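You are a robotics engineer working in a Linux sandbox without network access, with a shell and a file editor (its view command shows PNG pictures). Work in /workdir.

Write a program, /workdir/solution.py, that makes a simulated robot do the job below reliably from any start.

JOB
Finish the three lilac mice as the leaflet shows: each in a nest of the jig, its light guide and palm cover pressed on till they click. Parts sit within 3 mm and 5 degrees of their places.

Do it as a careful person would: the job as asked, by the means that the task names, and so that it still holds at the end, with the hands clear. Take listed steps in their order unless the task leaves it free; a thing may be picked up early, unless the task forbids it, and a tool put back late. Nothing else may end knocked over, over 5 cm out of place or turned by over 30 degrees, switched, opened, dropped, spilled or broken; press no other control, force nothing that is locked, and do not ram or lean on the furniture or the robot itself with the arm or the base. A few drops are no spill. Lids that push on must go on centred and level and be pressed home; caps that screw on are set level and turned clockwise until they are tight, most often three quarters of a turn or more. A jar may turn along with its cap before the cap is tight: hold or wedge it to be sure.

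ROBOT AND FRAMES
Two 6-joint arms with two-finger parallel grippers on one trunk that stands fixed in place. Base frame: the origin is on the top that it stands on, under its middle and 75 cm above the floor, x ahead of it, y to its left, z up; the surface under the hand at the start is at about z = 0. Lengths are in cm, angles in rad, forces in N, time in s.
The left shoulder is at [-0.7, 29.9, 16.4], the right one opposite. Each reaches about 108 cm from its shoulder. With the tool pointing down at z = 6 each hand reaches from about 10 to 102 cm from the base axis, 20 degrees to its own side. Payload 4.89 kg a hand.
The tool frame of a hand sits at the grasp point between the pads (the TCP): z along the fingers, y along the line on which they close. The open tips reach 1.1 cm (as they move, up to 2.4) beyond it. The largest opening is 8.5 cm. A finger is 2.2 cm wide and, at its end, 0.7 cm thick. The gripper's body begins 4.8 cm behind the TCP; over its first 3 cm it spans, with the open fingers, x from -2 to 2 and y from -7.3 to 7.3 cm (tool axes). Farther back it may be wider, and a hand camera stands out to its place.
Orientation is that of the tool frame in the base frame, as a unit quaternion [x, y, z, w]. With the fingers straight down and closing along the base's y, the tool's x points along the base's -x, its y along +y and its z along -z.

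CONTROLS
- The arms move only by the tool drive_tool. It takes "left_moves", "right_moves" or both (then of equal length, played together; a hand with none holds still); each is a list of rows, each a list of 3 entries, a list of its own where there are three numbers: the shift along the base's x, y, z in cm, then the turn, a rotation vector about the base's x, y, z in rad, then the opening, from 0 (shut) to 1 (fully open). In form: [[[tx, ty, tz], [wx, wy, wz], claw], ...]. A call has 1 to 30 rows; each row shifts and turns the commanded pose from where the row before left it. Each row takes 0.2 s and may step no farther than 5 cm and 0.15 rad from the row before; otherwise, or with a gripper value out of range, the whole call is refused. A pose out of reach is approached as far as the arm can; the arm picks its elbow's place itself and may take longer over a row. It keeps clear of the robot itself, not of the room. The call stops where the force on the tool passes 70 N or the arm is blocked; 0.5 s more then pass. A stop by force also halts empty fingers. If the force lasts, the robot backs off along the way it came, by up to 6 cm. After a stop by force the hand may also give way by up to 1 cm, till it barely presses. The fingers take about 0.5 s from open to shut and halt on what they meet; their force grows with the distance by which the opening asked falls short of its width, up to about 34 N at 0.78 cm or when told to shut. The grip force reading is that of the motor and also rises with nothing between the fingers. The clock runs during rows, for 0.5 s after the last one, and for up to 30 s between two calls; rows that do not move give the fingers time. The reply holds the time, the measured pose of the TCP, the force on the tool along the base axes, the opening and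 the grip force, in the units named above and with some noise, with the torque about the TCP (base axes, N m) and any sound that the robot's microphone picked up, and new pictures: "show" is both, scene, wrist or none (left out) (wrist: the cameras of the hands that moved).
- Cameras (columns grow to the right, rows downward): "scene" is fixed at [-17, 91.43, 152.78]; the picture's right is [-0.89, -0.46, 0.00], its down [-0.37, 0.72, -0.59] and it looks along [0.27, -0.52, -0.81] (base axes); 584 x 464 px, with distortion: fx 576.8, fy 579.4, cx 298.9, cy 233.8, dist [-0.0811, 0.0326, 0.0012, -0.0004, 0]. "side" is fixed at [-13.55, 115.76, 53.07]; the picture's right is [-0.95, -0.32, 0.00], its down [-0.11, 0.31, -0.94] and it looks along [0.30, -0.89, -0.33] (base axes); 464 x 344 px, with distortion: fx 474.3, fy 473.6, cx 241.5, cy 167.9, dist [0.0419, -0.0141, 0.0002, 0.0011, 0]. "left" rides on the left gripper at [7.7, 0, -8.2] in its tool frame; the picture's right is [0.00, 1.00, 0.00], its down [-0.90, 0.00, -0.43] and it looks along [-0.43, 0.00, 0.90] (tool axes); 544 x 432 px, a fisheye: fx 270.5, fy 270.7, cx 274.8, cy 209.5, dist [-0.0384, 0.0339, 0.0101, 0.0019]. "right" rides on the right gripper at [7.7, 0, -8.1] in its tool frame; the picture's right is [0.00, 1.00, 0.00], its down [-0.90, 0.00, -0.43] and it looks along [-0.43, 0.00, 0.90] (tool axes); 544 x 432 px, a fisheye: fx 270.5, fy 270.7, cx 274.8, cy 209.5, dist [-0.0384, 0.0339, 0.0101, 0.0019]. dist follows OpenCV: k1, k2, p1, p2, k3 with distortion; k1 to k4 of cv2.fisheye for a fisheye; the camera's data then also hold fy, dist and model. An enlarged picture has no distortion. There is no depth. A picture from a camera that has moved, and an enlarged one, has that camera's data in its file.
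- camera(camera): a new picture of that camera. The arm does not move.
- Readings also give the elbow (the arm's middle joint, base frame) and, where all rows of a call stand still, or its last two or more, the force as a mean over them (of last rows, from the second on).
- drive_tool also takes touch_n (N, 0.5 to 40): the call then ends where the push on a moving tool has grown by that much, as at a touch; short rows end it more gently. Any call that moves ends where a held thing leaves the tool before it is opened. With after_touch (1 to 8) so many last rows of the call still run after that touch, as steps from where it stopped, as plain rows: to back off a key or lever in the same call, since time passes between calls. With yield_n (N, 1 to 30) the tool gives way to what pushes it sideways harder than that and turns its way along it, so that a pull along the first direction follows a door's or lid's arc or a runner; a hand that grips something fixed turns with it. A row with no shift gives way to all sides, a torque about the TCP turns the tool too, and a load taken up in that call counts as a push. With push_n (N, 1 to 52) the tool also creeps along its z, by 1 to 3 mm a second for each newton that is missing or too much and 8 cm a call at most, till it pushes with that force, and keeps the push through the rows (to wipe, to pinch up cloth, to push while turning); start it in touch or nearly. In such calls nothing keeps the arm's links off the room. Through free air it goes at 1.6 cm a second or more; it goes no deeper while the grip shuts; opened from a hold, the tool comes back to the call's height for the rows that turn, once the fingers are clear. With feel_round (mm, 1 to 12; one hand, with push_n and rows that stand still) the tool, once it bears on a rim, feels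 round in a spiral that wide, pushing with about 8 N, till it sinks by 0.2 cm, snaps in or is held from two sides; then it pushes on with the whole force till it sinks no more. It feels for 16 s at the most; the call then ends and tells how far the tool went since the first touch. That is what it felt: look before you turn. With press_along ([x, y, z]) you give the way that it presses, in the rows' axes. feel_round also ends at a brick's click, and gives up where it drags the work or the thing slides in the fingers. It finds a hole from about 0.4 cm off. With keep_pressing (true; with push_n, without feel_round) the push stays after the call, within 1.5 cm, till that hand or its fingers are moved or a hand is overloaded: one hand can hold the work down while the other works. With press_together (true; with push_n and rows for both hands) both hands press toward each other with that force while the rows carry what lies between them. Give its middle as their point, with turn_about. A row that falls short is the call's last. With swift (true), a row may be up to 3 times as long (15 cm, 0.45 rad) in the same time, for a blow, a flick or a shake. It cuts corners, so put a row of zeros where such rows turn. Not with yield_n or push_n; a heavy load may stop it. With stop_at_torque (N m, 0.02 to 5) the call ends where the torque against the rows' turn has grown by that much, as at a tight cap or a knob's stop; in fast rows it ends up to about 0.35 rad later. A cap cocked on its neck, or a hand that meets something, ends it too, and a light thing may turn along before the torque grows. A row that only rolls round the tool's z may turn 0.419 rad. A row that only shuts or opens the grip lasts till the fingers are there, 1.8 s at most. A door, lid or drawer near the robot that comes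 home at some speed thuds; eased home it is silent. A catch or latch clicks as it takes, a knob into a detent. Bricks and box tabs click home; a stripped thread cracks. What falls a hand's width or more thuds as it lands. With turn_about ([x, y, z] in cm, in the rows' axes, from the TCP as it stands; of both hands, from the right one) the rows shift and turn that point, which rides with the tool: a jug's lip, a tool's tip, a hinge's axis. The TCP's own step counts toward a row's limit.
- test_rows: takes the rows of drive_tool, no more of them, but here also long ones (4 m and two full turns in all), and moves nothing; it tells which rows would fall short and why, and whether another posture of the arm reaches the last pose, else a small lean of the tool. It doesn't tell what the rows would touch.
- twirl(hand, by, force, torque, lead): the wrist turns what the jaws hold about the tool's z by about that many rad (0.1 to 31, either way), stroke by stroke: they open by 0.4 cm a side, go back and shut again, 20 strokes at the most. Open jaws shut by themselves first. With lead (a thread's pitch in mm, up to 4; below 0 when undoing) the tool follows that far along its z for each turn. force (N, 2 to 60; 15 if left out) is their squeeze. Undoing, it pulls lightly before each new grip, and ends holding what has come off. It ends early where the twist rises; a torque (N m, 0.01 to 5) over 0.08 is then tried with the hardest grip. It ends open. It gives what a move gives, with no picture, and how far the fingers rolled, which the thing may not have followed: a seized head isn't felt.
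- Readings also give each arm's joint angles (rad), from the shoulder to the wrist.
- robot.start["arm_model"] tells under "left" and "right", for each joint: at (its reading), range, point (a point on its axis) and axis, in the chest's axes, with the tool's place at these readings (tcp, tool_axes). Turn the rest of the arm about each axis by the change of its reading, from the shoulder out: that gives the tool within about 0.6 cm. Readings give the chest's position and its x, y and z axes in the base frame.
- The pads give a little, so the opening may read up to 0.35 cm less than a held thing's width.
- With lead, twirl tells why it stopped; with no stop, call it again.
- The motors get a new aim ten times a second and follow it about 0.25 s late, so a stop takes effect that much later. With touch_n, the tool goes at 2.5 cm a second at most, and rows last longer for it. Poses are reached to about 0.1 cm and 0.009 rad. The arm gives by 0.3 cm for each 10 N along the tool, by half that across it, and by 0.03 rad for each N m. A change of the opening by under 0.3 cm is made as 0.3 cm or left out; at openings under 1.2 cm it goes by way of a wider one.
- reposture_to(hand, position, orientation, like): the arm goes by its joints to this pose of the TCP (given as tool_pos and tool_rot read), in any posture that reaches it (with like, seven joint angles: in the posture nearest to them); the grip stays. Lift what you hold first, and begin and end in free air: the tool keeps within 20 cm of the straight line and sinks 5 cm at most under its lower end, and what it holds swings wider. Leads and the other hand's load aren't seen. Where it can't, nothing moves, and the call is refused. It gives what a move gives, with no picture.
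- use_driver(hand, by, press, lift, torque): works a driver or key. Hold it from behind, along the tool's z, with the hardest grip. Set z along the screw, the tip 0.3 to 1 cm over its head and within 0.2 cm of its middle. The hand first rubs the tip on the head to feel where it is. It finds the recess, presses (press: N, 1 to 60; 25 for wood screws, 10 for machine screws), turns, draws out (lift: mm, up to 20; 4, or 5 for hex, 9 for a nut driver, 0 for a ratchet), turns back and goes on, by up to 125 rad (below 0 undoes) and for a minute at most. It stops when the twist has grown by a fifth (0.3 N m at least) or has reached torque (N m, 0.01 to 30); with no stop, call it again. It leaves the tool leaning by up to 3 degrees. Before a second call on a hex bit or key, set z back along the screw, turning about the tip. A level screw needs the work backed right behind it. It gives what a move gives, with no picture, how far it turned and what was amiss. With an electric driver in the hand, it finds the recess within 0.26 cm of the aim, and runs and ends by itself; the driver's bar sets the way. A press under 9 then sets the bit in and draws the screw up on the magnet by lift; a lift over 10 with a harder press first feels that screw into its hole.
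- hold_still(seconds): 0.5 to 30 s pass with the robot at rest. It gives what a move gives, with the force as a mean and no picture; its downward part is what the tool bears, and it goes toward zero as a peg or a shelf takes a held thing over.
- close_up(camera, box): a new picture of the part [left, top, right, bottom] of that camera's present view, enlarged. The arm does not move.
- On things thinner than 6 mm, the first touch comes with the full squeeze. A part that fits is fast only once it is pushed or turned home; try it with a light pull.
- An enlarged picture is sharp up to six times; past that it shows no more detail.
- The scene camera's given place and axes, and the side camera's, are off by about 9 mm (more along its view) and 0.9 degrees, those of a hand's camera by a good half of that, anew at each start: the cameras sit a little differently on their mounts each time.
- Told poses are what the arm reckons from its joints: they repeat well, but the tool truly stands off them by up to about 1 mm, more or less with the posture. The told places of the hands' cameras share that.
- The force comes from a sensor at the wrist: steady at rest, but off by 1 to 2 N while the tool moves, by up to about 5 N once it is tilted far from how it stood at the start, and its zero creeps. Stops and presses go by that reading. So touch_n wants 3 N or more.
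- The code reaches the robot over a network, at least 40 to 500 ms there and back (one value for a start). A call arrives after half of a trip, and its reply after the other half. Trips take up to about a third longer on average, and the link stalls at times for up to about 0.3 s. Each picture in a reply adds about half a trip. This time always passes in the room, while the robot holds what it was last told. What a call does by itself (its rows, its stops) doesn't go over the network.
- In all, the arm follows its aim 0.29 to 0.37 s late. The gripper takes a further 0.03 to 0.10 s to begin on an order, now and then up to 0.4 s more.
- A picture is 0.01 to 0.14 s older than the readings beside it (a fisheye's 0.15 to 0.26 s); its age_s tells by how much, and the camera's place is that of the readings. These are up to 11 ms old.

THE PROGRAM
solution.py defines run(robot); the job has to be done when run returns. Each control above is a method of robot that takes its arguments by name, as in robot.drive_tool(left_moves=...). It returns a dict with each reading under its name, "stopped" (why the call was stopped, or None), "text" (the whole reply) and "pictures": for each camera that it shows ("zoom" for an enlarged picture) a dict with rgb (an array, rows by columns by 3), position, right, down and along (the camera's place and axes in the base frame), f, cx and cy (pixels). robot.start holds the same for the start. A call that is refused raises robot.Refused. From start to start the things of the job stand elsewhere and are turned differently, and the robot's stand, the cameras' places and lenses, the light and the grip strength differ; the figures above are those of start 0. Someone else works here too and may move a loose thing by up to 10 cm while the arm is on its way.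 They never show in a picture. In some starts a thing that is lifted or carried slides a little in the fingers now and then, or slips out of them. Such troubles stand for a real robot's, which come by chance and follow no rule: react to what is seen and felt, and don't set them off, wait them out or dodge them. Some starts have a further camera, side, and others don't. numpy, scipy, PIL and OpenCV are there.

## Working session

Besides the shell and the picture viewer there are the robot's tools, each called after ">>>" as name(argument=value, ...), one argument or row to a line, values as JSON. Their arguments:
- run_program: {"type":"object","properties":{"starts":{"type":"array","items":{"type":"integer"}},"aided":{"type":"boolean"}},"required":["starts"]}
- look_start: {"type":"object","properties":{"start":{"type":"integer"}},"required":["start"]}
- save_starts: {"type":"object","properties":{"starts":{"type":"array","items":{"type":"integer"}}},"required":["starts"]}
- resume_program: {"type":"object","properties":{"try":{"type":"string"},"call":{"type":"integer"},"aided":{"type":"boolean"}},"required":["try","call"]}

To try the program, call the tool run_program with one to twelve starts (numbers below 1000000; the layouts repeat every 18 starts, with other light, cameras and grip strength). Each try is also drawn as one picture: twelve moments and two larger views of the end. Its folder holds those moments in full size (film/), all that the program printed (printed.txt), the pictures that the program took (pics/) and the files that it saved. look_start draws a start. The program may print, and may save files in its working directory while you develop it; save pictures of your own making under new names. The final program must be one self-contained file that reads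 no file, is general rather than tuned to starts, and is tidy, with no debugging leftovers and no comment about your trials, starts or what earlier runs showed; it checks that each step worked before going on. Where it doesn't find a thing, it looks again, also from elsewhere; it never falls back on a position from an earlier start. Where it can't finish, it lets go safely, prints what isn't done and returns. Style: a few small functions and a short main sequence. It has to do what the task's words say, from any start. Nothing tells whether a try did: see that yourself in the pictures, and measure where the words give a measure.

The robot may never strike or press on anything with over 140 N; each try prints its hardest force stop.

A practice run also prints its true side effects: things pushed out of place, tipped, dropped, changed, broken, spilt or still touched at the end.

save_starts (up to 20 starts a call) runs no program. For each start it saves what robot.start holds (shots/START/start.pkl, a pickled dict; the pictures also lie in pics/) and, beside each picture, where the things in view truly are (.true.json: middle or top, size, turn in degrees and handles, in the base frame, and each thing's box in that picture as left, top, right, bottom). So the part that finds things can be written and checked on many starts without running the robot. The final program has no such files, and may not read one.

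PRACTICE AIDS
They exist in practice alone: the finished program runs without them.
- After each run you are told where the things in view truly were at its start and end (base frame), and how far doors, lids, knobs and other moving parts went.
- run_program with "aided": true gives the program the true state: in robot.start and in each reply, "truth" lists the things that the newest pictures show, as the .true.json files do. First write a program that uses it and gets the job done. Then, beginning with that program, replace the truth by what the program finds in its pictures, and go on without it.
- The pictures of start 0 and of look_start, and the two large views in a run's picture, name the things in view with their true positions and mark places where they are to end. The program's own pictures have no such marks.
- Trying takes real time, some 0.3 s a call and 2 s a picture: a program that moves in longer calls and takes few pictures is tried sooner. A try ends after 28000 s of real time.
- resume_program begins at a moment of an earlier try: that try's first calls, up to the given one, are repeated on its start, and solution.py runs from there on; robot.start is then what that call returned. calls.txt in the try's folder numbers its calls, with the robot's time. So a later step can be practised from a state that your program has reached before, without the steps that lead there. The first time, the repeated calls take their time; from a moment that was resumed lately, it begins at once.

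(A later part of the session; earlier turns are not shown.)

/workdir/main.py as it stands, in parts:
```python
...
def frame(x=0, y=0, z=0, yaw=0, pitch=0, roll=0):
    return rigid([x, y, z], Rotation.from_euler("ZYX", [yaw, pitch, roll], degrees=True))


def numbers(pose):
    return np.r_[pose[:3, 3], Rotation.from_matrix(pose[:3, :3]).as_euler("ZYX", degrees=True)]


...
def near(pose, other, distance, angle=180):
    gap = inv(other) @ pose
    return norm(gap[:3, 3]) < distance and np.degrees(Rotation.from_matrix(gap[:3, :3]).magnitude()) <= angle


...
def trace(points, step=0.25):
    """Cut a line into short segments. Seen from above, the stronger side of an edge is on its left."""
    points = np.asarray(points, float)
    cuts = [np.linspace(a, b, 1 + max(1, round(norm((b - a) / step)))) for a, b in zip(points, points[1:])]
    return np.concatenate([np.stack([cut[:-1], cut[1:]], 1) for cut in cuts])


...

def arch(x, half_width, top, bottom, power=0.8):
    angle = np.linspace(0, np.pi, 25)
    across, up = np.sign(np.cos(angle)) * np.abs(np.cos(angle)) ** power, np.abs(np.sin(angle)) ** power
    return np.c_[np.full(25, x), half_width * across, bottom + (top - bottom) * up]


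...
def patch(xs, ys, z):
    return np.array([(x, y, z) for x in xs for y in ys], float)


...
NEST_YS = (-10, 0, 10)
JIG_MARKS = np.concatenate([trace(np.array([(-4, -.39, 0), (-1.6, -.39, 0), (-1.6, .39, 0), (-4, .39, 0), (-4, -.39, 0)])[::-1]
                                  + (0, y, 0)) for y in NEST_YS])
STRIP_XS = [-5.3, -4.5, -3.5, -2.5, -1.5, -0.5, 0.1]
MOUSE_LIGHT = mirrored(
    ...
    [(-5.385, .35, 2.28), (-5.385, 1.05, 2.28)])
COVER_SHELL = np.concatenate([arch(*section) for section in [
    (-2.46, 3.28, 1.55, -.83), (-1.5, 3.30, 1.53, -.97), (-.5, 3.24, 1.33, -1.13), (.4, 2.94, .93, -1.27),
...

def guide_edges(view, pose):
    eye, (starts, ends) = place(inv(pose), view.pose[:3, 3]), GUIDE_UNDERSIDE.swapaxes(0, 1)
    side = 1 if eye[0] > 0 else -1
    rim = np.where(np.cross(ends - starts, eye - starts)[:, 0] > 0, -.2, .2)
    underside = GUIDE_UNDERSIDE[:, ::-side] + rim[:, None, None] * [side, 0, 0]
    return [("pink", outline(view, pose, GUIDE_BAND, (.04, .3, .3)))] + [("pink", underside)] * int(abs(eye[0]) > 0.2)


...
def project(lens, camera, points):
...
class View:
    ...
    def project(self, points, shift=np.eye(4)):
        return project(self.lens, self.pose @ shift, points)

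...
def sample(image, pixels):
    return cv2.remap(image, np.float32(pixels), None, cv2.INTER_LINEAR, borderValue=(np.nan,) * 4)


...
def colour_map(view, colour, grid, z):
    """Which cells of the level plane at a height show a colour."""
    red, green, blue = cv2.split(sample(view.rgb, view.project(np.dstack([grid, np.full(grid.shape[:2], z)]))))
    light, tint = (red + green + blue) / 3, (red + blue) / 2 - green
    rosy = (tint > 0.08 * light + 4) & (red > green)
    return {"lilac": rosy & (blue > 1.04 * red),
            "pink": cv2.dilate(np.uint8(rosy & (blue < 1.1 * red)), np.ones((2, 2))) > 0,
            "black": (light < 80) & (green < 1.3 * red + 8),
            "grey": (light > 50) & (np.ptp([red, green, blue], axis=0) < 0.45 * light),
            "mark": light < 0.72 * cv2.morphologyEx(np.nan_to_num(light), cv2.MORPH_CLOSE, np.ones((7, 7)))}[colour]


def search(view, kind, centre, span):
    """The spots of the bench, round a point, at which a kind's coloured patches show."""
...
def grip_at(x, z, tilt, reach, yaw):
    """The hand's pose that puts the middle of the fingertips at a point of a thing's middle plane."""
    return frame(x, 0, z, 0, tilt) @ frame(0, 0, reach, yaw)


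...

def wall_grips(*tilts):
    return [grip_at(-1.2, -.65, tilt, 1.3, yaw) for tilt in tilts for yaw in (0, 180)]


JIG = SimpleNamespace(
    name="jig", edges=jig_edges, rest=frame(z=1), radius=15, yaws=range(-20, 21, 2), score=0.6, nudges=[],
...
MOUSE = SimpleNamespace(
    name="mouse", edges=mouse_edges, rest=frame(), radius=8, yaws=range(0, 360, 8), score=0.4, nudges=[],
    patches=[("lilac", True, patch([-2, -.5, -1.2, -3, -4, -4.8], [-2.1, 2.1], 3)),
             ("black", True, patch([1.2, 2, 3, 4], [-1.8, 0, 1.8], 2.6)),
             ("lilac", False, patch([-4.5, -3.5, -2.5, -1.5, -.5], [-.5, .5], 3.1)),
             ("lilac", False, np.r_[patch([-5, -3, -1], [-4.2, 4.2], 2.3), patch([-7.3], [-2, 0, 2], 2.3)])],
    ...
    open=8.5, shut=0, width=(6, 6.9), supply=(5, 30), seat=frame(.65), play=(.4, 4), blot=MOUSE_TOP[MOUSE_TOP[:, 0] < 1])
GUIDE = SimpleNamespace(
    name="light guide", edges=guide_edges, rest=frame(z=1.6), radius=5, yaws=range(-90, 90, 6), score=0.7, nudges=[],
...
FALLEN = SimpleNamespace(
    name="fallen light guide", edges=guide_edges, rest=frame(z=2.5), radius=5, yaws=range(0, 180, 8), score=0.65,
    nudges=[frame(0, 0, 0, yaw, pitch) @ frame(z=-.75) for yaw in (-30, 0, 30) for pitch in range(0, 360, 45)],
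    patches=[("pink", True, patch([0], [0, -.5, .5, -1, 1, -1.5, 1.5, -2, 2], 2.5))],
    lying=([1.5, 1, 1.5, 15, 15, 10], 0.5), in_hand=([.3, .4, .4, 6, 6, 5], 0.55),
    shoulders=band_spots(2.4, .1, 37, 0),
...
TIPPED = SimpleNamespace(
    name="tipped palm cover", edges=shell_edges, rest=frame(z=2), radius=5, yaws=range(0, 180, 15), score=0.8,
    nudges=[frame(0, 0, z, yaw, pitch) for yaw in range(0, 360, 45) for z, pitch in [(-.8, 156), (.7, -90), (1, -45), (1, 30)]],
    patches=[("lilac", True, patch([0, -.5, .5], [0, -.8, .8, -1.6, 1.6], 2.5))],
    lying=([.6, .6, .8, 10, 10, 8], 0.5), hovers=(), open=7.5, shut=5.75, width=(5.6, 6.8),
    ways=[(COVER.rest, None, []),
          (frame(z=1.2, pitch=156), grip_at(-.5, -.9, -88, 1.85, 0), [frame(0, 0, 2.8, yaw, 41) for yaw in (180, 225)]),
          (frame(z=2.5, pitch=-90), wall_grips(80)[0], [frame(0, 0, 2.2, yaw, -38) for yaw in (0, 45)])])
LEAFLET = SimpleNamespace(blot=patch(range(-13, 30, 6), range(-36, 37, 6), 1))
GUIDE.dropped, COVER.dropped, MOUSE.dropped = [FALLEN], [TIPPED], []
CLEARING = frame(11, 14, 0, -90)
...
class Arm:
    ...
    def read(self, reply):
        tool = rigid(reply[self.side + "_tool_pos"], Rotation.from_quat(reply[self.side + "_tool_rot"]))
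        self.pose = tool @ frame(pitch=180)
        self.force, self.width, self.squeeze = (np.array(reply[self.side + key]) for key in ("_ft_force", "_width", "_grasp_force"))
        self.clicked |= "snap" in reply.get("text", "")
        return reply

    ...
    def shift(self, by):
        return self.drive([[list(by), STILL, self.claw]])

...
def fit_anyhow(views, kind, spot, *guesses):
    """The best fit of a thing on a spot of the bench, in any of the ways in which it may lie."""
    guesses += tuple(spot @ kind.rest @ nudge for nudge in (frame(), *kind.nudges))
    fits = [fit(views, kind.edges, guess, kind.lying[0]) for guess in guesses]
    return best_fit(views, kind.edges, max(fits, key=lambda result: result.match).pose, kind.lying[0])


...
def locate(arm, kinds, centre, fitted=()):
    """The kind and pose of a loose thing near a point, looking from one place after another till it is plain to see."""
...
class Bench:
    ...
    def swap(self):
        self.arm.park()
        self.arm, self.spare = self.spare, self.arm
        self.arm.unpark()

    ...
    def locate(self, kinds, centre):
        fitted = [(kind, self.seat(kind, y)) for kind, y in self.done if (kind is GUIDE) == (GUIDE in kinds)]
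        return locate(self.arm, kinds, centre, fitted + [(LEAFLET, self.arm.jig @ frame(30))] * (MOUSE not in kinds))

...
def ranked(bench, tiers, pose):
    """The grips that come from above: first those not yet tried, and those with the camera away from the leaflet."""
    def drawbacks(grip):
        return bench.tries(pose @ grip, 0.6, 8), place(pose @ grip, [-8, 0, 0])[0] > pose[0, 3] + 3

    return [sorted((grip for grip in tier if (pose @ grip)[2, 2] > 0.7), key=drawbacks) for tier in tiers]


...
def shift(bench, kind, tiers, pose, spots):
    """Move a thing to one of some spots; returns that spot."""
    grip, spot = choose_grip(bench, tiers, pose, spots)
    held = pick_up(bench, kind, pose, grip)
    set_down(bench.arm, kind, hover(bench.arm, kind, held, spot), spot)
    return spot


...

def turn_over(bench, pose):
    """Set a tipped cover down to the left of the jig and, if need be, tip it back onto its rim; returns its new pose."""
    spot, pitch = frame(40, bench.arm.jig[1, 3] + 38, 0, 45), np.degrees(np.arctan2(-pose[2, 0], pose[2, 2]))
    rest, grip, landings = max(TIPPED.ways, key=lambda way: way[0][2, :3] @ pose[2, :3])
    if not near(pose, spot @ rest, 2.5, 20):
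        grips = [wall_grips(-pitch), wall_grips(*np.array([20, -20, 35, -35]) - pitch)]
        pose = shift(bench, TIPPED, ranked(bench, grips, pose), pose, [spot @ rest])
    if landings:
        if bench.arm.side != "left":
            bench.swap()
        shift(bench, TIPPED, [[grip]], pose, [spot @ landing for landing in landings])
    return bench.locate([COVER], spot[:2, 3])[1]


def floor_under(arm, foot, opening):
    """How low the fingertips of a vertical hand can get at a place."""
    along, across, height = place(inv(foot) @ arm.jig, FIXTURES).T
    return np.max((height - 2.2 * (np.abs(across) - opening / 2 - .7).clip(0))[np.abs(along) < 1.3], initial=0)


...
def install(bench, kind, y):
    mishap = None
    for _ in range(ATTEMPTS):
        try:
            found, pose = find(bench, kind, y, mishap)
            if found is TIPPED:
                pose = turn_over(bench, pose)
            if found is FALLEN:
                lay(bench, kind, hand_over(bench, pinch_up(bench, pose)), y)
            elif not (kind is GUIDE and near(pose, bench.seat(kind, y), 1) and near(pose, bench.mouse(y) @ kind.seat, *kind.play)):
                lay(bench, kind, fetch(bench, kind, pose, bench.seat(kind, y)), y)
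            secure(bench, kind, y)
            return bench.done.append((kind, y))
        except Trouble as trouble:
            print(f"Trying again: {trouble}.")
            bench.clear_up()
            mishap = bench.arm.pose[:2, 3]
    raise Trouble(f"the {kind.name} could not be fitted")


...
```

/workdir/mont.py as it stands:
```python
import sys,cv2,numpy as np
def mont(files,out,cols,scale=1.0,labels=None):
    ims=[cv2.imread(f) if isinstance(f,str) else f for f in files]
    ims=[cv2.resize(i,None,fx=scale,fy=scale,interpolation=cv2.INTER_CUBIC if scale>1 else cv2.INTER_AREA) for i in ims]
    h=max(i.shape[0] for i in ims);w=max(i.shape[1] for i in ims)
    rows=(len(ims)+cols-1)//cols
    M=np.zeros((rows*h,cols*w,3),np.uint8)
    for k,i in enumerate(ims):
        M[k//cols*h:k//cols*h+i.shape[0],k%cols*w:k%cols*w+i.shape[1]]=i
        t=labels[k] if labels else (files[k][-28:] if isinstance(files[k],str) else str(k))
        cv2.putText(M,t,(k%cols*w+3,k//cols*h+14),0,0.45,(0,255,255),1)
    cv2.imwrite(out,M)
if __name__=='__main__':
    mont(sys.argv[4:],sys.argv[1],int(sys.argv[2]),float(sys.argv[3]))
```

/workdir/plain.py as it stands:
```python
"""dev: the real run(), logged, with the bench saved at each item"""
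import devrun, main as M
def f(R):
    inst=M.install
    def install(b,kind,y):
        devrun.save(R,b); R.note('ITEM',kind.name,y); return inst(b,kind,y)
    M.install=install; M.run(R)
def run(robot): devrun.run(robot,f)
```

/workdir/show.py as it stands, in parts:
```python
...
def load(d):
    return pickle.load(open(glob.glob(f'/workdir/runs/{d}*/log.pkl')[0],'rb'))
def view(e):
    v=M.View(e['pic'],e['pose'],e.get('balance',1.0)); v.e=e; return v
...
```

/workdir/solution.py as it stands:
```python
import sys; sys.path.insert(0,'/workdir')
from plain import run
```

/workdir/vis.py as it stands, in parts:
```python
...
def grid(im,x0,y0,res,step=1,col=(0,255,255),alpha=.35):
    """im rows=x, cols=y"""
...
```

View /workdir/v/a.png

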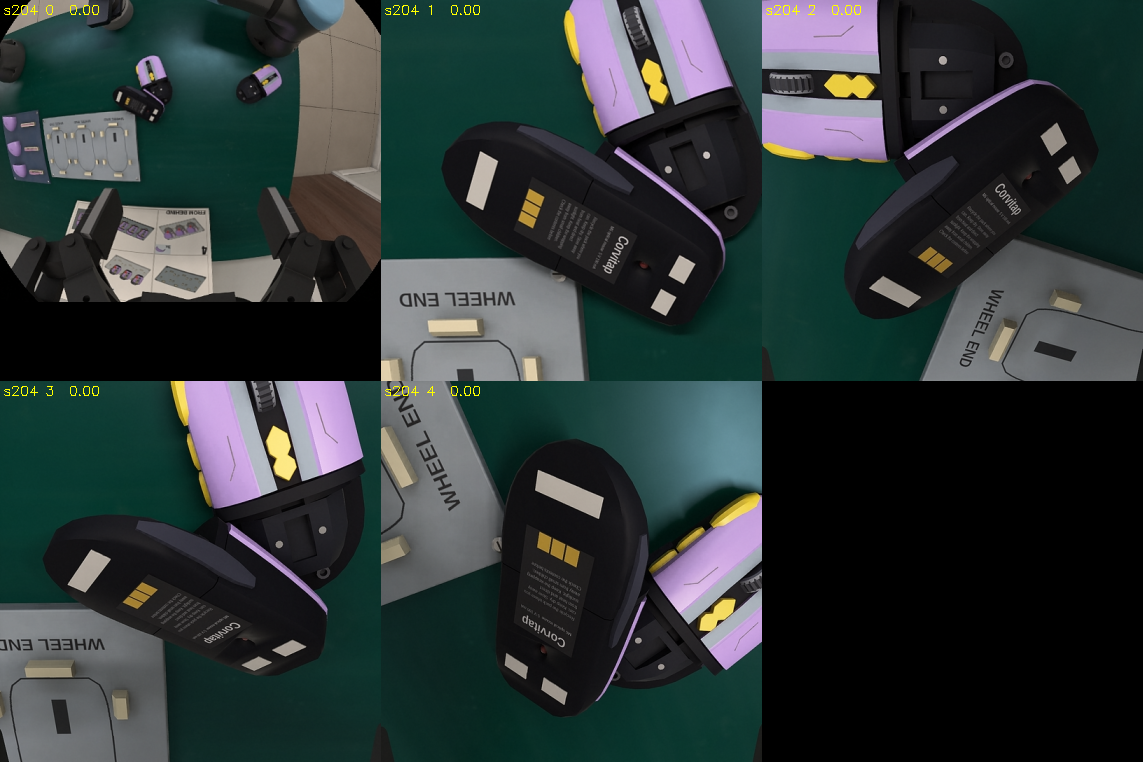

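```bash
cd /workdir; cp core.py keep/core_050.py; cp steps.py keep/steps_050.py; cp arm.py keep/arm_050.py
python3 - <<'E'
s=open('core.py').read()
s=s.replace('''def arch(x, half''','''def rectangle(x0, x1, y0, y1):
    return trace([(x0, y0, 0), (x1, y0, 0), (x1, y1, 0), (x0, y1, 0), (x0, y0, 0)])


def arch(x, half''',1)
s=s.replace('''JIG_MARKS = np.concatenate([trace(np.array([(-4, -.39, 0), (-1.6, -.39, 0), (-1.6, .39, 0), (-4, .39, 0), (-4, -.39, 0)])[::-1]
                                  + (0, y, 0)) for y in NEST_YS])
''','''JIG_MARKS = np.concatenate([rectangle(-4, -1.6, y + .39, y - .39) for y in NEST_YS])
''')
s=s.replace('''COVER_SHELL = np.conc''','''MOUSE_FEET = np.concatenate([rectangle(4.09, 4.92, 1.5, -1.5), rectangle(-5.16, -4.34, 1.9, .48), rectangle(-5.16, -4.34, -.48, -1.9)])
COVER_SHELL = np.conc''',1)
s=s.replace('''def guide_edges(''','''def sole_edges(view, pose):
    return [("light", MOUSE_FEET)]


def guide_edges(''',1)
s=s.replace('''            "mark": light''','''            "spot": cv2.dilate(np.uint8(light > 25 + 2 * cv2.erode(light, np.ones((7, 7)))), np.ones((3, 3))) > 0,
            "mark": light''',1)
s=s.replace('''GUIDE = SimpleNamespace(''','''OVERTURNED = SimpleNamespace(
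    name="overturned mouse", edges=sole_edges, rest=frame(z=3.9, roll=180), radius=8, yaws=range(0, 360, 6), score=0.6,
    nudges=[frame(z=1.5, roll=roll) @ frame(z=-1.5) for roll in (-50, -25, 25, 50)],
    patches=[("spot", True, np.r_[patch([4.5], [0, -.9, .9], 4), patch([-4.75], [-1.1, 1.1], 4)]),
             ("black", True, patch([3.4, 1, 0, -1, -3.4], [-1.3, 0, 1.3], 4)),
             ("lilac", False, patch([-3, -2, -1], [-1.8, 1.8], 4))],
    lying=([.8, .8, .8, 10, 10, 15], 0.6), hovers=(), open=8.5, shut=0, width=(5, 7.6))
GUIDE = SimpleNamespace(''',1)
open('core.py','w').write(s)
E
cat core.py arm.py steps.py > main.py; cat show.py | head -30
cat > t20.py <<'E'
from show import *
from main import *
import time
np.set_printoptions(suppress=True,precision=2,linewidth=200)
L=load('051_start204'); V=[view(e) for e in L]
t=time.time(); S=search(V[0],OVERTURNED,np.array([32,20]),60); print(time.time()-t,[numbers(s)[:4] for s in S])
for s in S:
    if norm(s[:2,3]-[26,7])<5:
        for vs in ([V[1]],[V[2]],[V[3]],[V[4]],V[2:5]):
            b=fit_anyhow(vs,OVERTURNED,s); print(b.match,numbers(b.pose))
E
python3 t20.py
```

```text
"""python3 show.py RUNGLOB cols scale idx..."""
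import sys,glob,pickle,numpy as np,cv2
import main as M
from mont import mont
KIND={k.name:k for k in (M.JIG,M.MOUSE,M.GUIDE,M.COVER,M.FALLEN,M.TIPPED)}; KIND['upturned palm cover']=M.TIPPED
def load(d):
    return pickle.load(open(glob.glob(f'/workdir/runs/{d}*/log.pkl')[0],'rb'))
def view(e):
    v=M.View(e['pic'],e['pose'],e.get('balance',1.0)); v.e=e; return v
def draw(e,pose=None,kind=None,marks=True):
    v=view(e); im=np.ascontiguousarray(np.uint8(e['pic']['rgb'])[...,::-1])
    pose=e.get('fit') if pose is None else pose
    if pose is not None and marks:
        for plane,s in (kind or KIND[e['kind']]).edges(v,pose):
            px,n=M.find_edges(v,np.eye(4),plane,M.place(pose,s),.1); q=v.project(M.place(pose,s.mean(1))); er=abs(((q-px)*n).sum(1))
            for p,ee in zip(q,er): cv2.circle(im,tuple(np.int32(np.clip(p,-999,999)*16)),24,(0,255,0) if ee<.04 else (0,0,255),-1,cv2.LINE_AA,4)
    return im
if __name__=='__main__':
    L=load(sys.argv[1]); I=[int(i) for i in sys.argv[4:]]
    mont([draw(L[i]) for i in I],'v/a.png',int(sys.argv[2]),float(sys.argv[3]),[f"{i} {L[i].get('tag','')} {L[i].get('match',0):.2f}" for i in I])
0.5991461277008057 [array([59.38, -5.38,  0.  , 28.5 ]), array([63.49, -7.92,  0.  , 44.77]), array([65.9 , -9.27,  0.  , 49.18]), array([26.38,  7.39,  0.  , 61.33]), array([54.12, -2.12,  0.  , 27.  ]), array([  2.67,  -0.33,   0.  , 116.  ]), array([ 24.25,  11.25,   0.  , 156.  ]), array([ 68.68, -10.81,   0.  ,  50.47]), array([ 22.  ,  35.75,   0.  , 120.  ]), array([ 71.55,  49.6 ,   0.  , -36.  ]), array([ -4.97, -40.99,   0.  ,  96.2 ]), array([ -6.21,  80.67,   0.  , -95.79]), array([ -5.5 ,  82.75,   0.  , -84.  ]), array([ 73.5, -10.5,   0. , -30. ]), array([  0., -39.,   0.,  54.]), array([ -6.25, -38.  ,   0.  , 108.  ]), array([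 64.75, -17.75,   0.  , 126.  ])]
0.6363636363636364 [  26.78    7.55    4.49   55.41    9.82 -135.56]
0.6212121212121212 [  26.23    7.83    4.56   58.91    9.36 -145.94]
0.6666666666666666 [  26.96    7.33    3.7    57.75    6.16 -141.1 ]
0.6060606060606061 [  26.82    7.45    3.98   58.45    8.32 -146.2 ]
0.6060606060606061 [  26.26    7.8     4.57   58.81    8.94 -146.24]
0.6060606060606061 [ 21.7    9.74   3.86 170.79  -3.08 116.22]
0.2727272727272727 [  24.5    11.79    3.85  155.06    1.79 -163.31]
0.2727272727272727 [ 23.89  11.3    3.23 149.71 -16.22 177.46]
0.4696969696969697 [  23.79   11.85    2.69  158.59  -15.14 -126.01]
0.20707070707070707 [  23.16   11.7     3.56  153.61    4.05 -142.95]/workdir/main.py:255: RuntimeWarning: overflow encountered in multiply
  "spot": cv2.dilate(np.uint8(light > 25 + 2 * cv2.erode(light, np.ones((7, 7)))), np.ones((3, 3))) > 0,
```

```bash
cd /workdir; python3 - <<'E'
s=open('core.py').read()
s=s.replace("light > 25 + 2 * cv2.erode(light, np.ones((7, 7)))), np.ones((3, 3))) > 0","light / 3 > 10 + cv2.erode(light, np.ones((7, 7)))), np.ones((3, 3))) > 0")
s=s.replace("nudges=[frame(z=1.5, roll=roll) @ frame(z=-1.5) for roll in (-50, -25, 25, 50)]","nudges=[frame(0, 0, 0, yaw, 0, roll) for yaw in (0, 180) for roll in (-40, 0, 40)]")
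s=s.replace("lying=([.8, .8, .8, 10, 10, 15], 0.6), hovers=()","lying=([.8, .8, .8, 10, 10, 15], 0.7), hovers=()")
s=s.replace('''yaws=range(0, 360, 6), score=0.6,
    nudges=[frame(0, 0, 0, yaw, 0''','''yaws=range(0, 180, 6), score=0.6,
    nudges=[frame(0, 0, 0, yaw, 0''')
s=s.replace('''np.r_[patch([4.5], [0, -.9, .9], 4), patch([-4.75], [-1.1, 1.1], 4)]),
             ("black", True, patch([3.4, 1, 0, -1, -3.4], [-1.3, 0, 1.3], 4)),
             ("lilac", False, patch([-3, -2, -1], [-1.8, 1.8], 4))],''','''patch([4.6, -4.6], [-.9, .9], 4)), ("black", True, patch([-3.4, -1, 0, 1, 3.4], [-1.3, 0, 1.3], 4))],''')
open('core.py','w').write(s)
E
cat core.py arm.py steps.py > main.py; python3 t20.py
cat > t21.py <<'E'
from show import *
from main import *
import glob
np.set_printoptions(suppress=True,precision=1,linewidth=200)
for d in sorted(glob.glob('runs/052_*')):
    L=load(d[5:]); o=[]
    for e in L[14:40]:
        if e['pic'].get('model')=='fisheye':
            S=search(view(e),OVERTURNED,np.array([32,20]),60); o.append(len(S))
    print(d,o)
E
python3 t21.py
```

```text
0.1197347640991211 [array([26.09,  7.32,  0.  , 62.28]), array([ 24.25,  12.  ,   0.  , 150.  ]), array([  3.5 ,  -1.25,   0.  , 102.  ]), array([ -4.78, -41.48,   0.  ,  93.6 ])]
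1.0 [  26.41    7.45    4.44 -121.25   -9.16  146.66]
1.0 [  26.37    7.42    4.39 -121.23   -9.12  146.44]
1.0 [  26.4     7.38    4.41 -121.35   -9.26  146.54]
1.0 [  26.41    7.4     4.39 -121.29   -9.    146.48]
0.9444444444444444 [  26.4     7.39    4.39 -121.3    -8.99  146.43]
runs/052_start322 [1, 2, 3, 3]
runs/052_start323 [1, 3, 6]
runs/052_start324 [2, 2, 2, 4]
runs/052_start325 [1, 2, 3, 3]
runs/052_start326 [2, 2, 3]
runs/052_start327 [2, 4, 4]
runs/052_start328 [1, 4, 5, 2]
runs/052_start329 [7, 6, 10]
runs/052_start330 [3, 3, 4]
runs/052_start331 [1, 1, 2, 3]
runs/052_start332 [6, 8, 9, 10, 6, 5]
runs/052_start333 [2, 2, 3, 2]
```

```bash
cd /workdir; python3 - <<'E'
s=open('core.py').read()
s=s.replace("light / 3 > 10 + cv2.erode(light, np.ones((7, 7)))), np.ones((3, 3))) > 0","light / 2 > 25 + cv2.erode(light, np.ones((7, 7)))), np.ones((3, 3))) > 0")
s=s.replace('''("black", True, patch([-3.4, -1, 0, 1, 3.4], [-1.3, 0, 1.3], 4))],''','''("black", True, patch([-3.4, -1, 0, 1, 3.4], [-1.3, 0, 1.3], 4)),
             ("spot", False, patch([-1, 0, 1], [-1.3, 0, 1.3], 4))],''')
open('core.py','w').write(s)
E
cat core.py arm.py steps.py > main.py; python3 t20.py | head -1; sed -i 's/o.append(len(S))/o+=[tuple(int(x) for x in s[:2,3]) for s in S]/' t21.py; python3 t21.py
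```

```text
0.17011237144470215 [array([26.01,  7.34,  0.  , 62.4 ]), array([54.92, -3.33,  0.  , 42.  ]), array([22.5 , 12.25,  0.  , 12.  ])]
runs/052_start322 [(52, 11), (92, 11), (50, 14), (52, 11), (39, -9), (10, 13), (57, 26), (40, -9), (-5, -9), (51, 26), (52, 11), (39, -7), (40, 0)]
runs/052_start323 [(51, -2), (55, -3), (63, -7), (51, -2), (35, -12), (56, -3), (94, -1), (14, 60), (52, -2), (34, -3), (35, -12), (56, -4), (17, 62)]
runs/052_start324 [(53, 0), (57, -2), (2, 0), (-6, -40), (59, 1), (54, 0), (34, -21), (58, -3), (61, -5), (39, -17), (68, -8), (53, 0), (-5, -40), (40, -17), (56, -2), (40, -9), (60, -4), (-5, -40), (52, 0), (63, -6)]
runs/052_start325 [(52, -3), (52, -3), (34, -12), (55, -5), (54, -4), (35, -5), (34, -12), (35, -12), (35, -6), (52, -15), (30, 13)]
runs/052_start326 [(0, 0), (-5, -5), (72, -19), (39, -6), (-1, 0), (73, -20), (-5, -5), (91, 24), (40, 0), (39, -6), (0, 0), (-5, -5), (73, -20)]
runs/052_start327 [(52, 0), (58, -2), (81, 28), (53, -1), (34, -13), (59, -2), (82, 28), (92, -2), (52, 0), (35, -12), (35, -5), (81, 28), (58, -2)]
runs/052_start328 [(0, 0), (49, 16), (39, -6), (0, 0), (61, 10), (56, 13), (48, 17), (2, -1), (39, -6), (40, 0), (0, 0), (48, 17), (39, -8), (39, -1), (51, -12)]
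runs/052_start329 [(83, -22), (87, -25), (58, 7), (53, 9), (79, -19), (75, 37), (63, -18), (0, 0), (50, 12), (85, -23), (52, 10), (34, -7), (60, 5), (81, -21), (88, -26), (57, 7), (75, 37), (0, 0), (63, -19), (84, -23), (88, -25), (55, 8), (52, 11), (35, -6), (35, 2), (60, 5), (80, -20), (75, 37), (0, 0), (63, -18)]
runs/052_start330 [(50, 0), (62, -6), (54, -1), (57, -4), (50, 0), (39, -17), (53, -2), (62, -6), (51, 0), (39, -16), (40, -9), (62, -6), (53, -2), (58, -3)]
runs/052_start331 [(54, -1), (54, -1), (54, -2), (34, -13), (54, -1), (34, -13), (35, -5)]
runs/052_start332 [(82, 8), (51, 39), (85, 6), (59, 35), (78, 11), (54, 38), (17, 12), (62, 12), (6, 19), (82, 9), (51, 39), (86, 6), (59, 35), (78, 11), (36, 19), (55, 38), (17, 12), (62, 12), (50, 39), (82, 8), (85, 6), (35, 25), (34, 16), (59, 35), (78, 11), (33, 20), (55, 38), (17, 12), (62, 12), (82, -3), (85, -6), (50, 25), (34, 17), (35, 24), (59, 21), (78, -1), (-3, -7), (55, 24), (10, 14), (62, -1), (81, -18), (84, -20), (50, 11), (35, 16), (35, 24), (77, -16), (82, -32), (85, -34), (50, 39), (34, 15), (34, 24), (78, -30), (59, 41)]
runs/052_start333 [(62, -7), (56, -3), (92, -4), (58, -5), (-8, -40), (49, 0), (39, -17), (62, -7), (55, -2), (51, 0), (58, -5), (92, -4), (-6, -40), (58, -4), (54, -3), (40, -10), (39, -16), (63, -7), (92, -4), (-7, -39), (49, 0), (52, 26), (57, 27), (40, -18), (40, -10), (60, 30), (92, -18), (48, -14)]
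```

```bash
cd /workdir; cat > t21.py <<'E'
from show import *
import main as M
from main import *
import glob
np.set_printoptions(suppress=True,precision=1,linewidth=200)
V=[view(e) for d in sorted(glob.glob('runs/052_*')) for e in [e for e in load(d[5:])[14:40] if e['pic'].get('model')=='fisheye'][-2:]]
T=view(load('051_start204')[0]); cm=M.colour_map
for a,b,dark,score in [(3,10,80,.8),(3,15,60,.8),(4,10,60,.8),(3,10,50,.8),(3,10,50,.7)]:
    def colour_map(view,colour,grid,z):
        light=sample(view.planes['light'],view.project(np.dstack([grid,np.full(grid.shape[:2],z)])))
        if colour=='spot': return cv2.dilate(np.uint8(light/a>b+cv2.erode(light,np.ones((7,7)))),np.ones((3,3)))>0
        return cm(view,colour,grid,z)&(light<dark)
    M.colour_map=colour_map; OVERTURNED.score=score
    print(a,b,dark,score,[numbers(s)[:2] for s in search(T,OVERTURNED,np.array([32,20]),60)],[len(search(v,OVERTURNED,np.array([32,20]),60)) for v in V])
E
python3 t21.py
```

```text
3 10 80 0.8 [array([26. ,  7.3])] [0, 1, 1, 2, 0, 1, 0, 0, 0, 2, 0, 0, 1, 0, 1, 4, 0, 0, 1, 1, 2, 2, 0, 0]
3 15 60 0.8 [array([26. ,  7.4])] [0, 0, 0, 0, 0, 0, 0, 0, 0, 0, 0, 0, 0, 0, 1, 1, 0, 0, 0, 0, 1, 1, 0, 0]
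4 10 60 0.8 [array([26.1,  7.4])] [0, 0, 0, 0, 0, 0, 0, 0, 0, 0, 0, 0, 0, 0, 1, 1, 0, 0, 0, 0, 1, 0, 0, 0]
3 10 50 0.8 [array([26.2,  7.2])] [0, 0, 0, 1, 0, 0, 0, 0, 0, 0, 0, 0, 0, 0, 1, 3, 0, 0, 0, 0, 1, 2, 0, 0]
3 10 50 0.7 [array([26.2,  7.2])] [0, 1, 2, 4, 1, 2, 2, 2, 2, 3, 1, 2, 3, 2, 3, 7, 1, 1, 2, 3, 6, 4, 1, 2]
```

```bash
cd /workdir; python3 - <<'E'
s=open('core.py').read()
s=s.replace("light / 2 > 25 + cv2.erode","light / 3 > 15 + cv2.erode")
s=s.replace('''yaws=range(0, 180, 6), score=0.6,
    nudges=[frame(0, 0, 0, yaw, 0''','''yaws=range(0, 180, 6), score=0.8,
    nudges=[frame(0, 0, 0, yaw, 0''')
s=s.replace('''hovers=(), open=8.5, shut=0, width=(5, 7.6))''','''hovers=(), open=8.5, shut=0, width=(5, 7.6), waist=(1.8, 1.5),
    ways=[(frame(z=3.9, roll=180), grip_at(2, 1.2, 122, 1.75, 180), [frame(0, 0, 5.5, yaw, -67) for yaw in (0, 45)])])''')
s=s.replace('''def wall_grips(*tilts):
    return [grip_at(-1.2, -.65, tilt, 1.3, yaw) for tilt in tilts for yaw in (0, 180)]


''','')
s=s.replace("wall_grips(80)[0]","grip_at(-1.2, -.65, 80, 1.3, 0)")
s=s.replace("hovers=(), open=7.5, shut=5.75, width=(5.6, 6.8),","hovers=(), open=7.5, shut=5.75, width=(5.6, 6.8), waist=(-1.2, -.65),")
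s=s.replace("[FALLEN], [TIPPED], []","[FALLEN], [TIPPED], [OVERTURNED]")
open('core.py','w').write(s)
s=open('steps.py').read()
a=s.index('def turn_over('); b=s.index('def floor_under(')
s=s[:a]+'''def carry_off(bench, kind, pose, goal):
    """Take a tipped thing by its waist, from straight above if possible, and set it down elsewhere."""
    waist = grip_at(*kind.waist, np.degrees(np.arctan2(pose[2, 0], pose[2, 2])), 0, 0)
    askew = waist @ frame(roll=-np.degrees(np.arcsin(pose[2, 1]))) @ inv(waist)
    grips = [[askew @ waist @ grip_at(0, 0, tilt, 1.3, yaw) for tilt in tilts for yaw in (0, 180)]
             for tilts in ([0], [20, -20, 35, -35])]
    return shift(bench, kind, ranked(bench, grips, pose), pose, [goal @ inv(askew)])


def turn_over(bench, kind, pose):
    """Tip a thing back onto its foot, to the left of the jig. While other mice lie there, a mouse is only put aside."""
    spot = frame(40, bench.arm.jig[1, 3] + 38, 0, 45)
    rest, grip, landings = max(kind.ways, key=lambda way: way[0][2, :3] @ pose[2, :3])
    if len(bench.done) < 2 and MOUSE.name in bench.vacated:
        spot, landings = bench.vacated.pop(MOUSE.name), []
    if not near(pose, spot @ rest, 2.5, 20):
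        pose = carry_off(bench, kind, pose, spot @ rest)
    if landings:
        if bench.arm.side != "left":
            bench.swap()
        shift(bench, kind, [[grip]], pose, [spot @ landing for landing in landings])
    return spot[:2, 3]


'''+s[b:]
s=s.replace('''            if found is TIPPED:
                pose = turn_over(bench, pose)
''','''            if found is TIPPED or found is OVERTURNED:
                _, pose = bench.locate([kind], turn_over(bench, found, pose))
''')
open('steps.py','w').write(s)
s=open('devrun.py').read()
s=s.replace("KEY={","KEY={'overturned mouse':'lilac mouse',")
open('devrun.py','w').write(s)
s=open('show.py').read()
s=s.replace("M.TIPPED)}","M.TIPPED,M.OVERTURNED)}")
open('show.py','w').write(s)
E
cat core.py arm.py steps.py > main.py
cat > exp5.py <<'E'
import devrun, res, main as M, numpy as np
def run(robot):
    r0=devrun.restore
    def restore(R,p):
        b=r0(R,p); b.vacated={'mouse':M.frame(*VAC)}; return b
    devrun.restore=restore
    res.run(robot,more=2)
E
grep -E " [MRIP] |PRINT|ITEM" runs/032_start204/spy.txt | head -20 | cut -c1-170
```

```text
10 R r jig #1 m=[1.]  at [ 36.72 -10.1    0.31  -0.28   0.     0.  ]
52 ITEM mouse -10
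57 R l mouse #15 m=[0.98]  at [  43.41   16.54    0.17 -134.33   -0.19   -0.05] [43.5, 16.3, 1.9] 0
61 M take_hold l mouse #16 m=1.00  at [  43.53   16.47    0.03 -134.34] d [-0.03  0.13 -0.14 -0.01  0.08 -0.31] err [0.04 0.16 0.03] 0.7 tilt 0
64 M take_hold l mouse #17 m=1.00  at [  43.53   16.43    0.02 -134.37] d [ 0.02  0.03 -0.02 -0.03  0.22 -0.02] err [0.04 0.12 0.02] 0.6 tilt 0
71 PRINT Trying again: the left arm did not arrive: INJECTED mouse.
79 R l mouse #19 m=[1.]  at [20.77 11.5   0.26 18.96 -0.4   0.32] [20.7, 11.4, 1.9] 0
83 M take_hold l mouse #20 m=1.00  at [20.74 11.48  0.03 18.96] d [-0.04 -0.01 -0.22  0.    0.21 -0.28] err [0.04 0.08 0.03] -0.0 tilt 0
86 M take_hold l mouse #21 m=1.00  at [20.06 12.22  0.02 24.07] d [-0.4   0.92 -0.01  5.11  0.08  0.11] err [-0.04  0.02  0.02] 0.1 tilt 0
86 PRINT Trying again: the mouse is not between the fingers.
94 R l mouse #23 m=[1.]  at [20.1  12.24  0.28 23.97 -0.43  0.35] [20.1, 12.2, 1.9] 0
98 M take_hold l mouse #24 m=1.00  at [20.07 12.24  0.04 23.95] d [-0.03  0.01 -0.23 -0.02  0.17 -0.29] err [-0.04  0.04  0.04] -0.1 tilt 0
101 M take_hold l mouse #25 m=1.00  at [20.04 12.26  0.03 24.2 ] d [-0.02  0.02 -0.01  0.25  0.16 -0.  ] err [0.04 0.05 0.03] 0.2 tilt 0
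101 PRINT Trying again: the mouse is not between the fingers.
109 R l mouse #27 m=[1.]  at [20.06 12.26  0.22 24.2  -0.34  0.3 ] [20.0, 12.2, 1.9] 0
113 M take_hold l mouse #28 m=1.00  at [20.07 12.27  0.04 24.23] d [ 0.01  0.   -0.18  0.03 -0.11 -0.13] err [0.06 0.06 0.04] 0.2 tilt 0
116 M take_hold l mouse #29 m=1.00  at [20.02 12.27  0.03 24.28] d [-0.04  0.02 -0.02  0.05  0.17  0.04] err [0.01 0.06 0.03] 0.3 tilt 0
116 PRINT Trying again: the mouse is not between the fingers.
124 R l mouse #31 m=[1.]  at [20.07 12.31  0.24 24.26 -0.31 -0.05] [20.0, 12.2, 1.9] 0
128 M take_hold l mouse #32 m=1.00  at [20.04 12.25  0.05 24.2 ] d [-0.05 -0.05 -0.19 -0.06  0.27 -0.  ] err [0.04 0.05 0.05] 0.2 tilt 0
```

```bash
cd /workdir; echo "VAC=(43.5,16.5,0,-134.3)" >> exp5.py; printf "import sys; sys.path.insert(0,'/workdir')\nfrom exp5 import run\n" > solution.py
```

```text
(no output)
```

>>> resume_program(
  try="032_start204",
  call=71,
  aided=true,
)

```text
start 204: the program ran to its end; ended at 1119 s after 523 calls; force stops 0; side effects: none; picture: runs/053_start204/film.png
truly, at the start (base frame, cm): bare lilac mouse middle [21.1, 11.2, 1.9], turned -70.0 degrees; bare lilac mouse middle [43.5, 16.3, 1.9], turned 135.0 degrees; bare lilac mouse middle [21.5, 36.8, 1.9], turned -147.0 degrees; pink light guide middle [28.8, -33.8, 1.6], turned -90.0 degrees; lilac palm cover middle [27.8, -44.0, 1.6], turned -95.0 degrees; pink light guide middle [37.0, -33.8, 1.6], turned -90.0 degrees; lilac palm cover middle [37.1, -43.4, 1.6], turned -79.0 degrees; pink light guide middle [45.2, -33.8, 1.6], turned -90.0 degrees; lilac palm cover middle [45.2, -43.1, 1.6], turned -90.0 degrees; leaflet middle [64.4, 3.4, 13.3], turned -91.0 degrees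; yellow scroll wheel middle [36.0, -79.5, 1.8], turned -90.0 degrees; brass weight middle [43.0, -80.0, 0.8], turned -90.0 degrees; green circuit board middle [36.6, -89.2, 2.1], turned -90.0 degrees; yellow speed button middle [44.2, 17.0, 3.4], slid to -0.0 (shut 0.0, open 0.1); right mouse button middle [46.7, 17.0, 2.7], turned to -0.0 degrees (shut 0.0, open 1.0); scroll wheel middle [46.0, 18.8, 2.4], turned to -0.0 degrees (shut 0.0, open 360.0)
truly, at the end (base frame, cm): bare lilac mouse middle [37.7, -10.0, 2.9], turned -90.0 degrees; bare lilac mouse middle [37.7, -20.0, 2.9], turned -90.0 degrees; bare lilac mouse middle [37.7, 0.0, 2.9], turned -90.0 degrees; pink light guide middle [28.8, -33.8, 1.6], turned -90.0 degrees; lilac palm cover middle [27.8, -44.0, 1.6], turned -95.0 degrees; pink light guide middle [37.0, -33.8, 1.6], turned -90.0 degrees; lilac palm cover middle [37.1, -43.4, 1.6], turned -79.0 degrees; pink light guide middle [45.2, -33.8, 1.6], turned -90.0 degrees; lilac palm cover middle [45.2, -43.1, 1.6], turned -90.0 degrees; yellow speed button middle [36.8, 0.0, 4.4], slid to -0.0 (shut 0.0, open 0.1); left mouse button middle [35.1, -1.8, 3.7], turned to -0.0 degrees (shut 0.0, open 1.0); right mouse button middle [35.1, 1.9, 3.7], turned to -0.0 degrees (shut 0.0, open 1.0); yellow thumb button middle [36.5, -3.0, 3.2], slid to -0.0 (shut 0.0, open 0.1); scroll wheel middle [34.3, 0.0, 3.4], turned to 0.1 degrees (shut 0.0, open 360.0); right mouse button middle [35.1, -8.1, 3.7], turned to -0.0 degrees (shut 0.0, open 1.0); yellow speed button middle [36.8, -10.0, 4.4], slid to -0.0 (shut 0.0, open 0.1)
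truly, parts that move: yellow speed button slides from 0 (shut) to 1 (open) mm: -0 at the start, -0 to -0 on the way, -0 at the end; right mouse button turns from 0 (shut) to 1 (open) degrees: -0 at the start, -0 to -0 on the way, -0 at the end; scroll wheel turns from 0 (shut) to 360 (open) degrees: -0 at the start, -136.8 to 0.1 on the way, 0.1 at the end; right mouse button turns from 0 (shut) to 1 (open) degrees: -0 at the start, -0 to -0 on the way, -0 at the end; yellow thumb button slides from 0 (shut) to 1 (open) mm: -0 at the start, -0 to -0 on the way, -0 at the end; left mouse button turns from 0 (shut) to 1 (open) degrees: -0 at the start, -0 to -0 on the way, -0 at the end; right mouse button turns from 0 (shut) to 1 (open) degrees: -0 at the start, -0 to -0 on the way, -0 at the end; right mouse button turns from 0 (shut) to 1 (open) degrees: -0 at the start, -0 to -0 on the way, -0 at the end
28 left : stopped in row 3 (left hand): held thing left
57 left : stopped in row 3 (left hand): held thing left
85 left : stopped in row 3 (left hand): held thing left
114 left : stopped in row 3 (left hand): held thing left
139 left : stopped in row 3 (left hand): held thing left
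165 left : stopped in row 3 (left hand): held thing left
190 left : stopped in row 3 (left hand): held thing left
215 left : stopped in row 3 (left hand): held thing left
242 overturned mouse was not gripped.
267 left : stopped in row 3 (left hand): held thing left
292 left : stopped in row 3 (left hand): held thing left
341 left : stopped in row 5 (left hand): held thing left
427 DONE mouse -10
456 DONE mouse 0
483 right : stopped in row 14 (right hand): held thing l
519 DONE mouse 10
calls 523 pics 121 t 1118.7 real 1833
```

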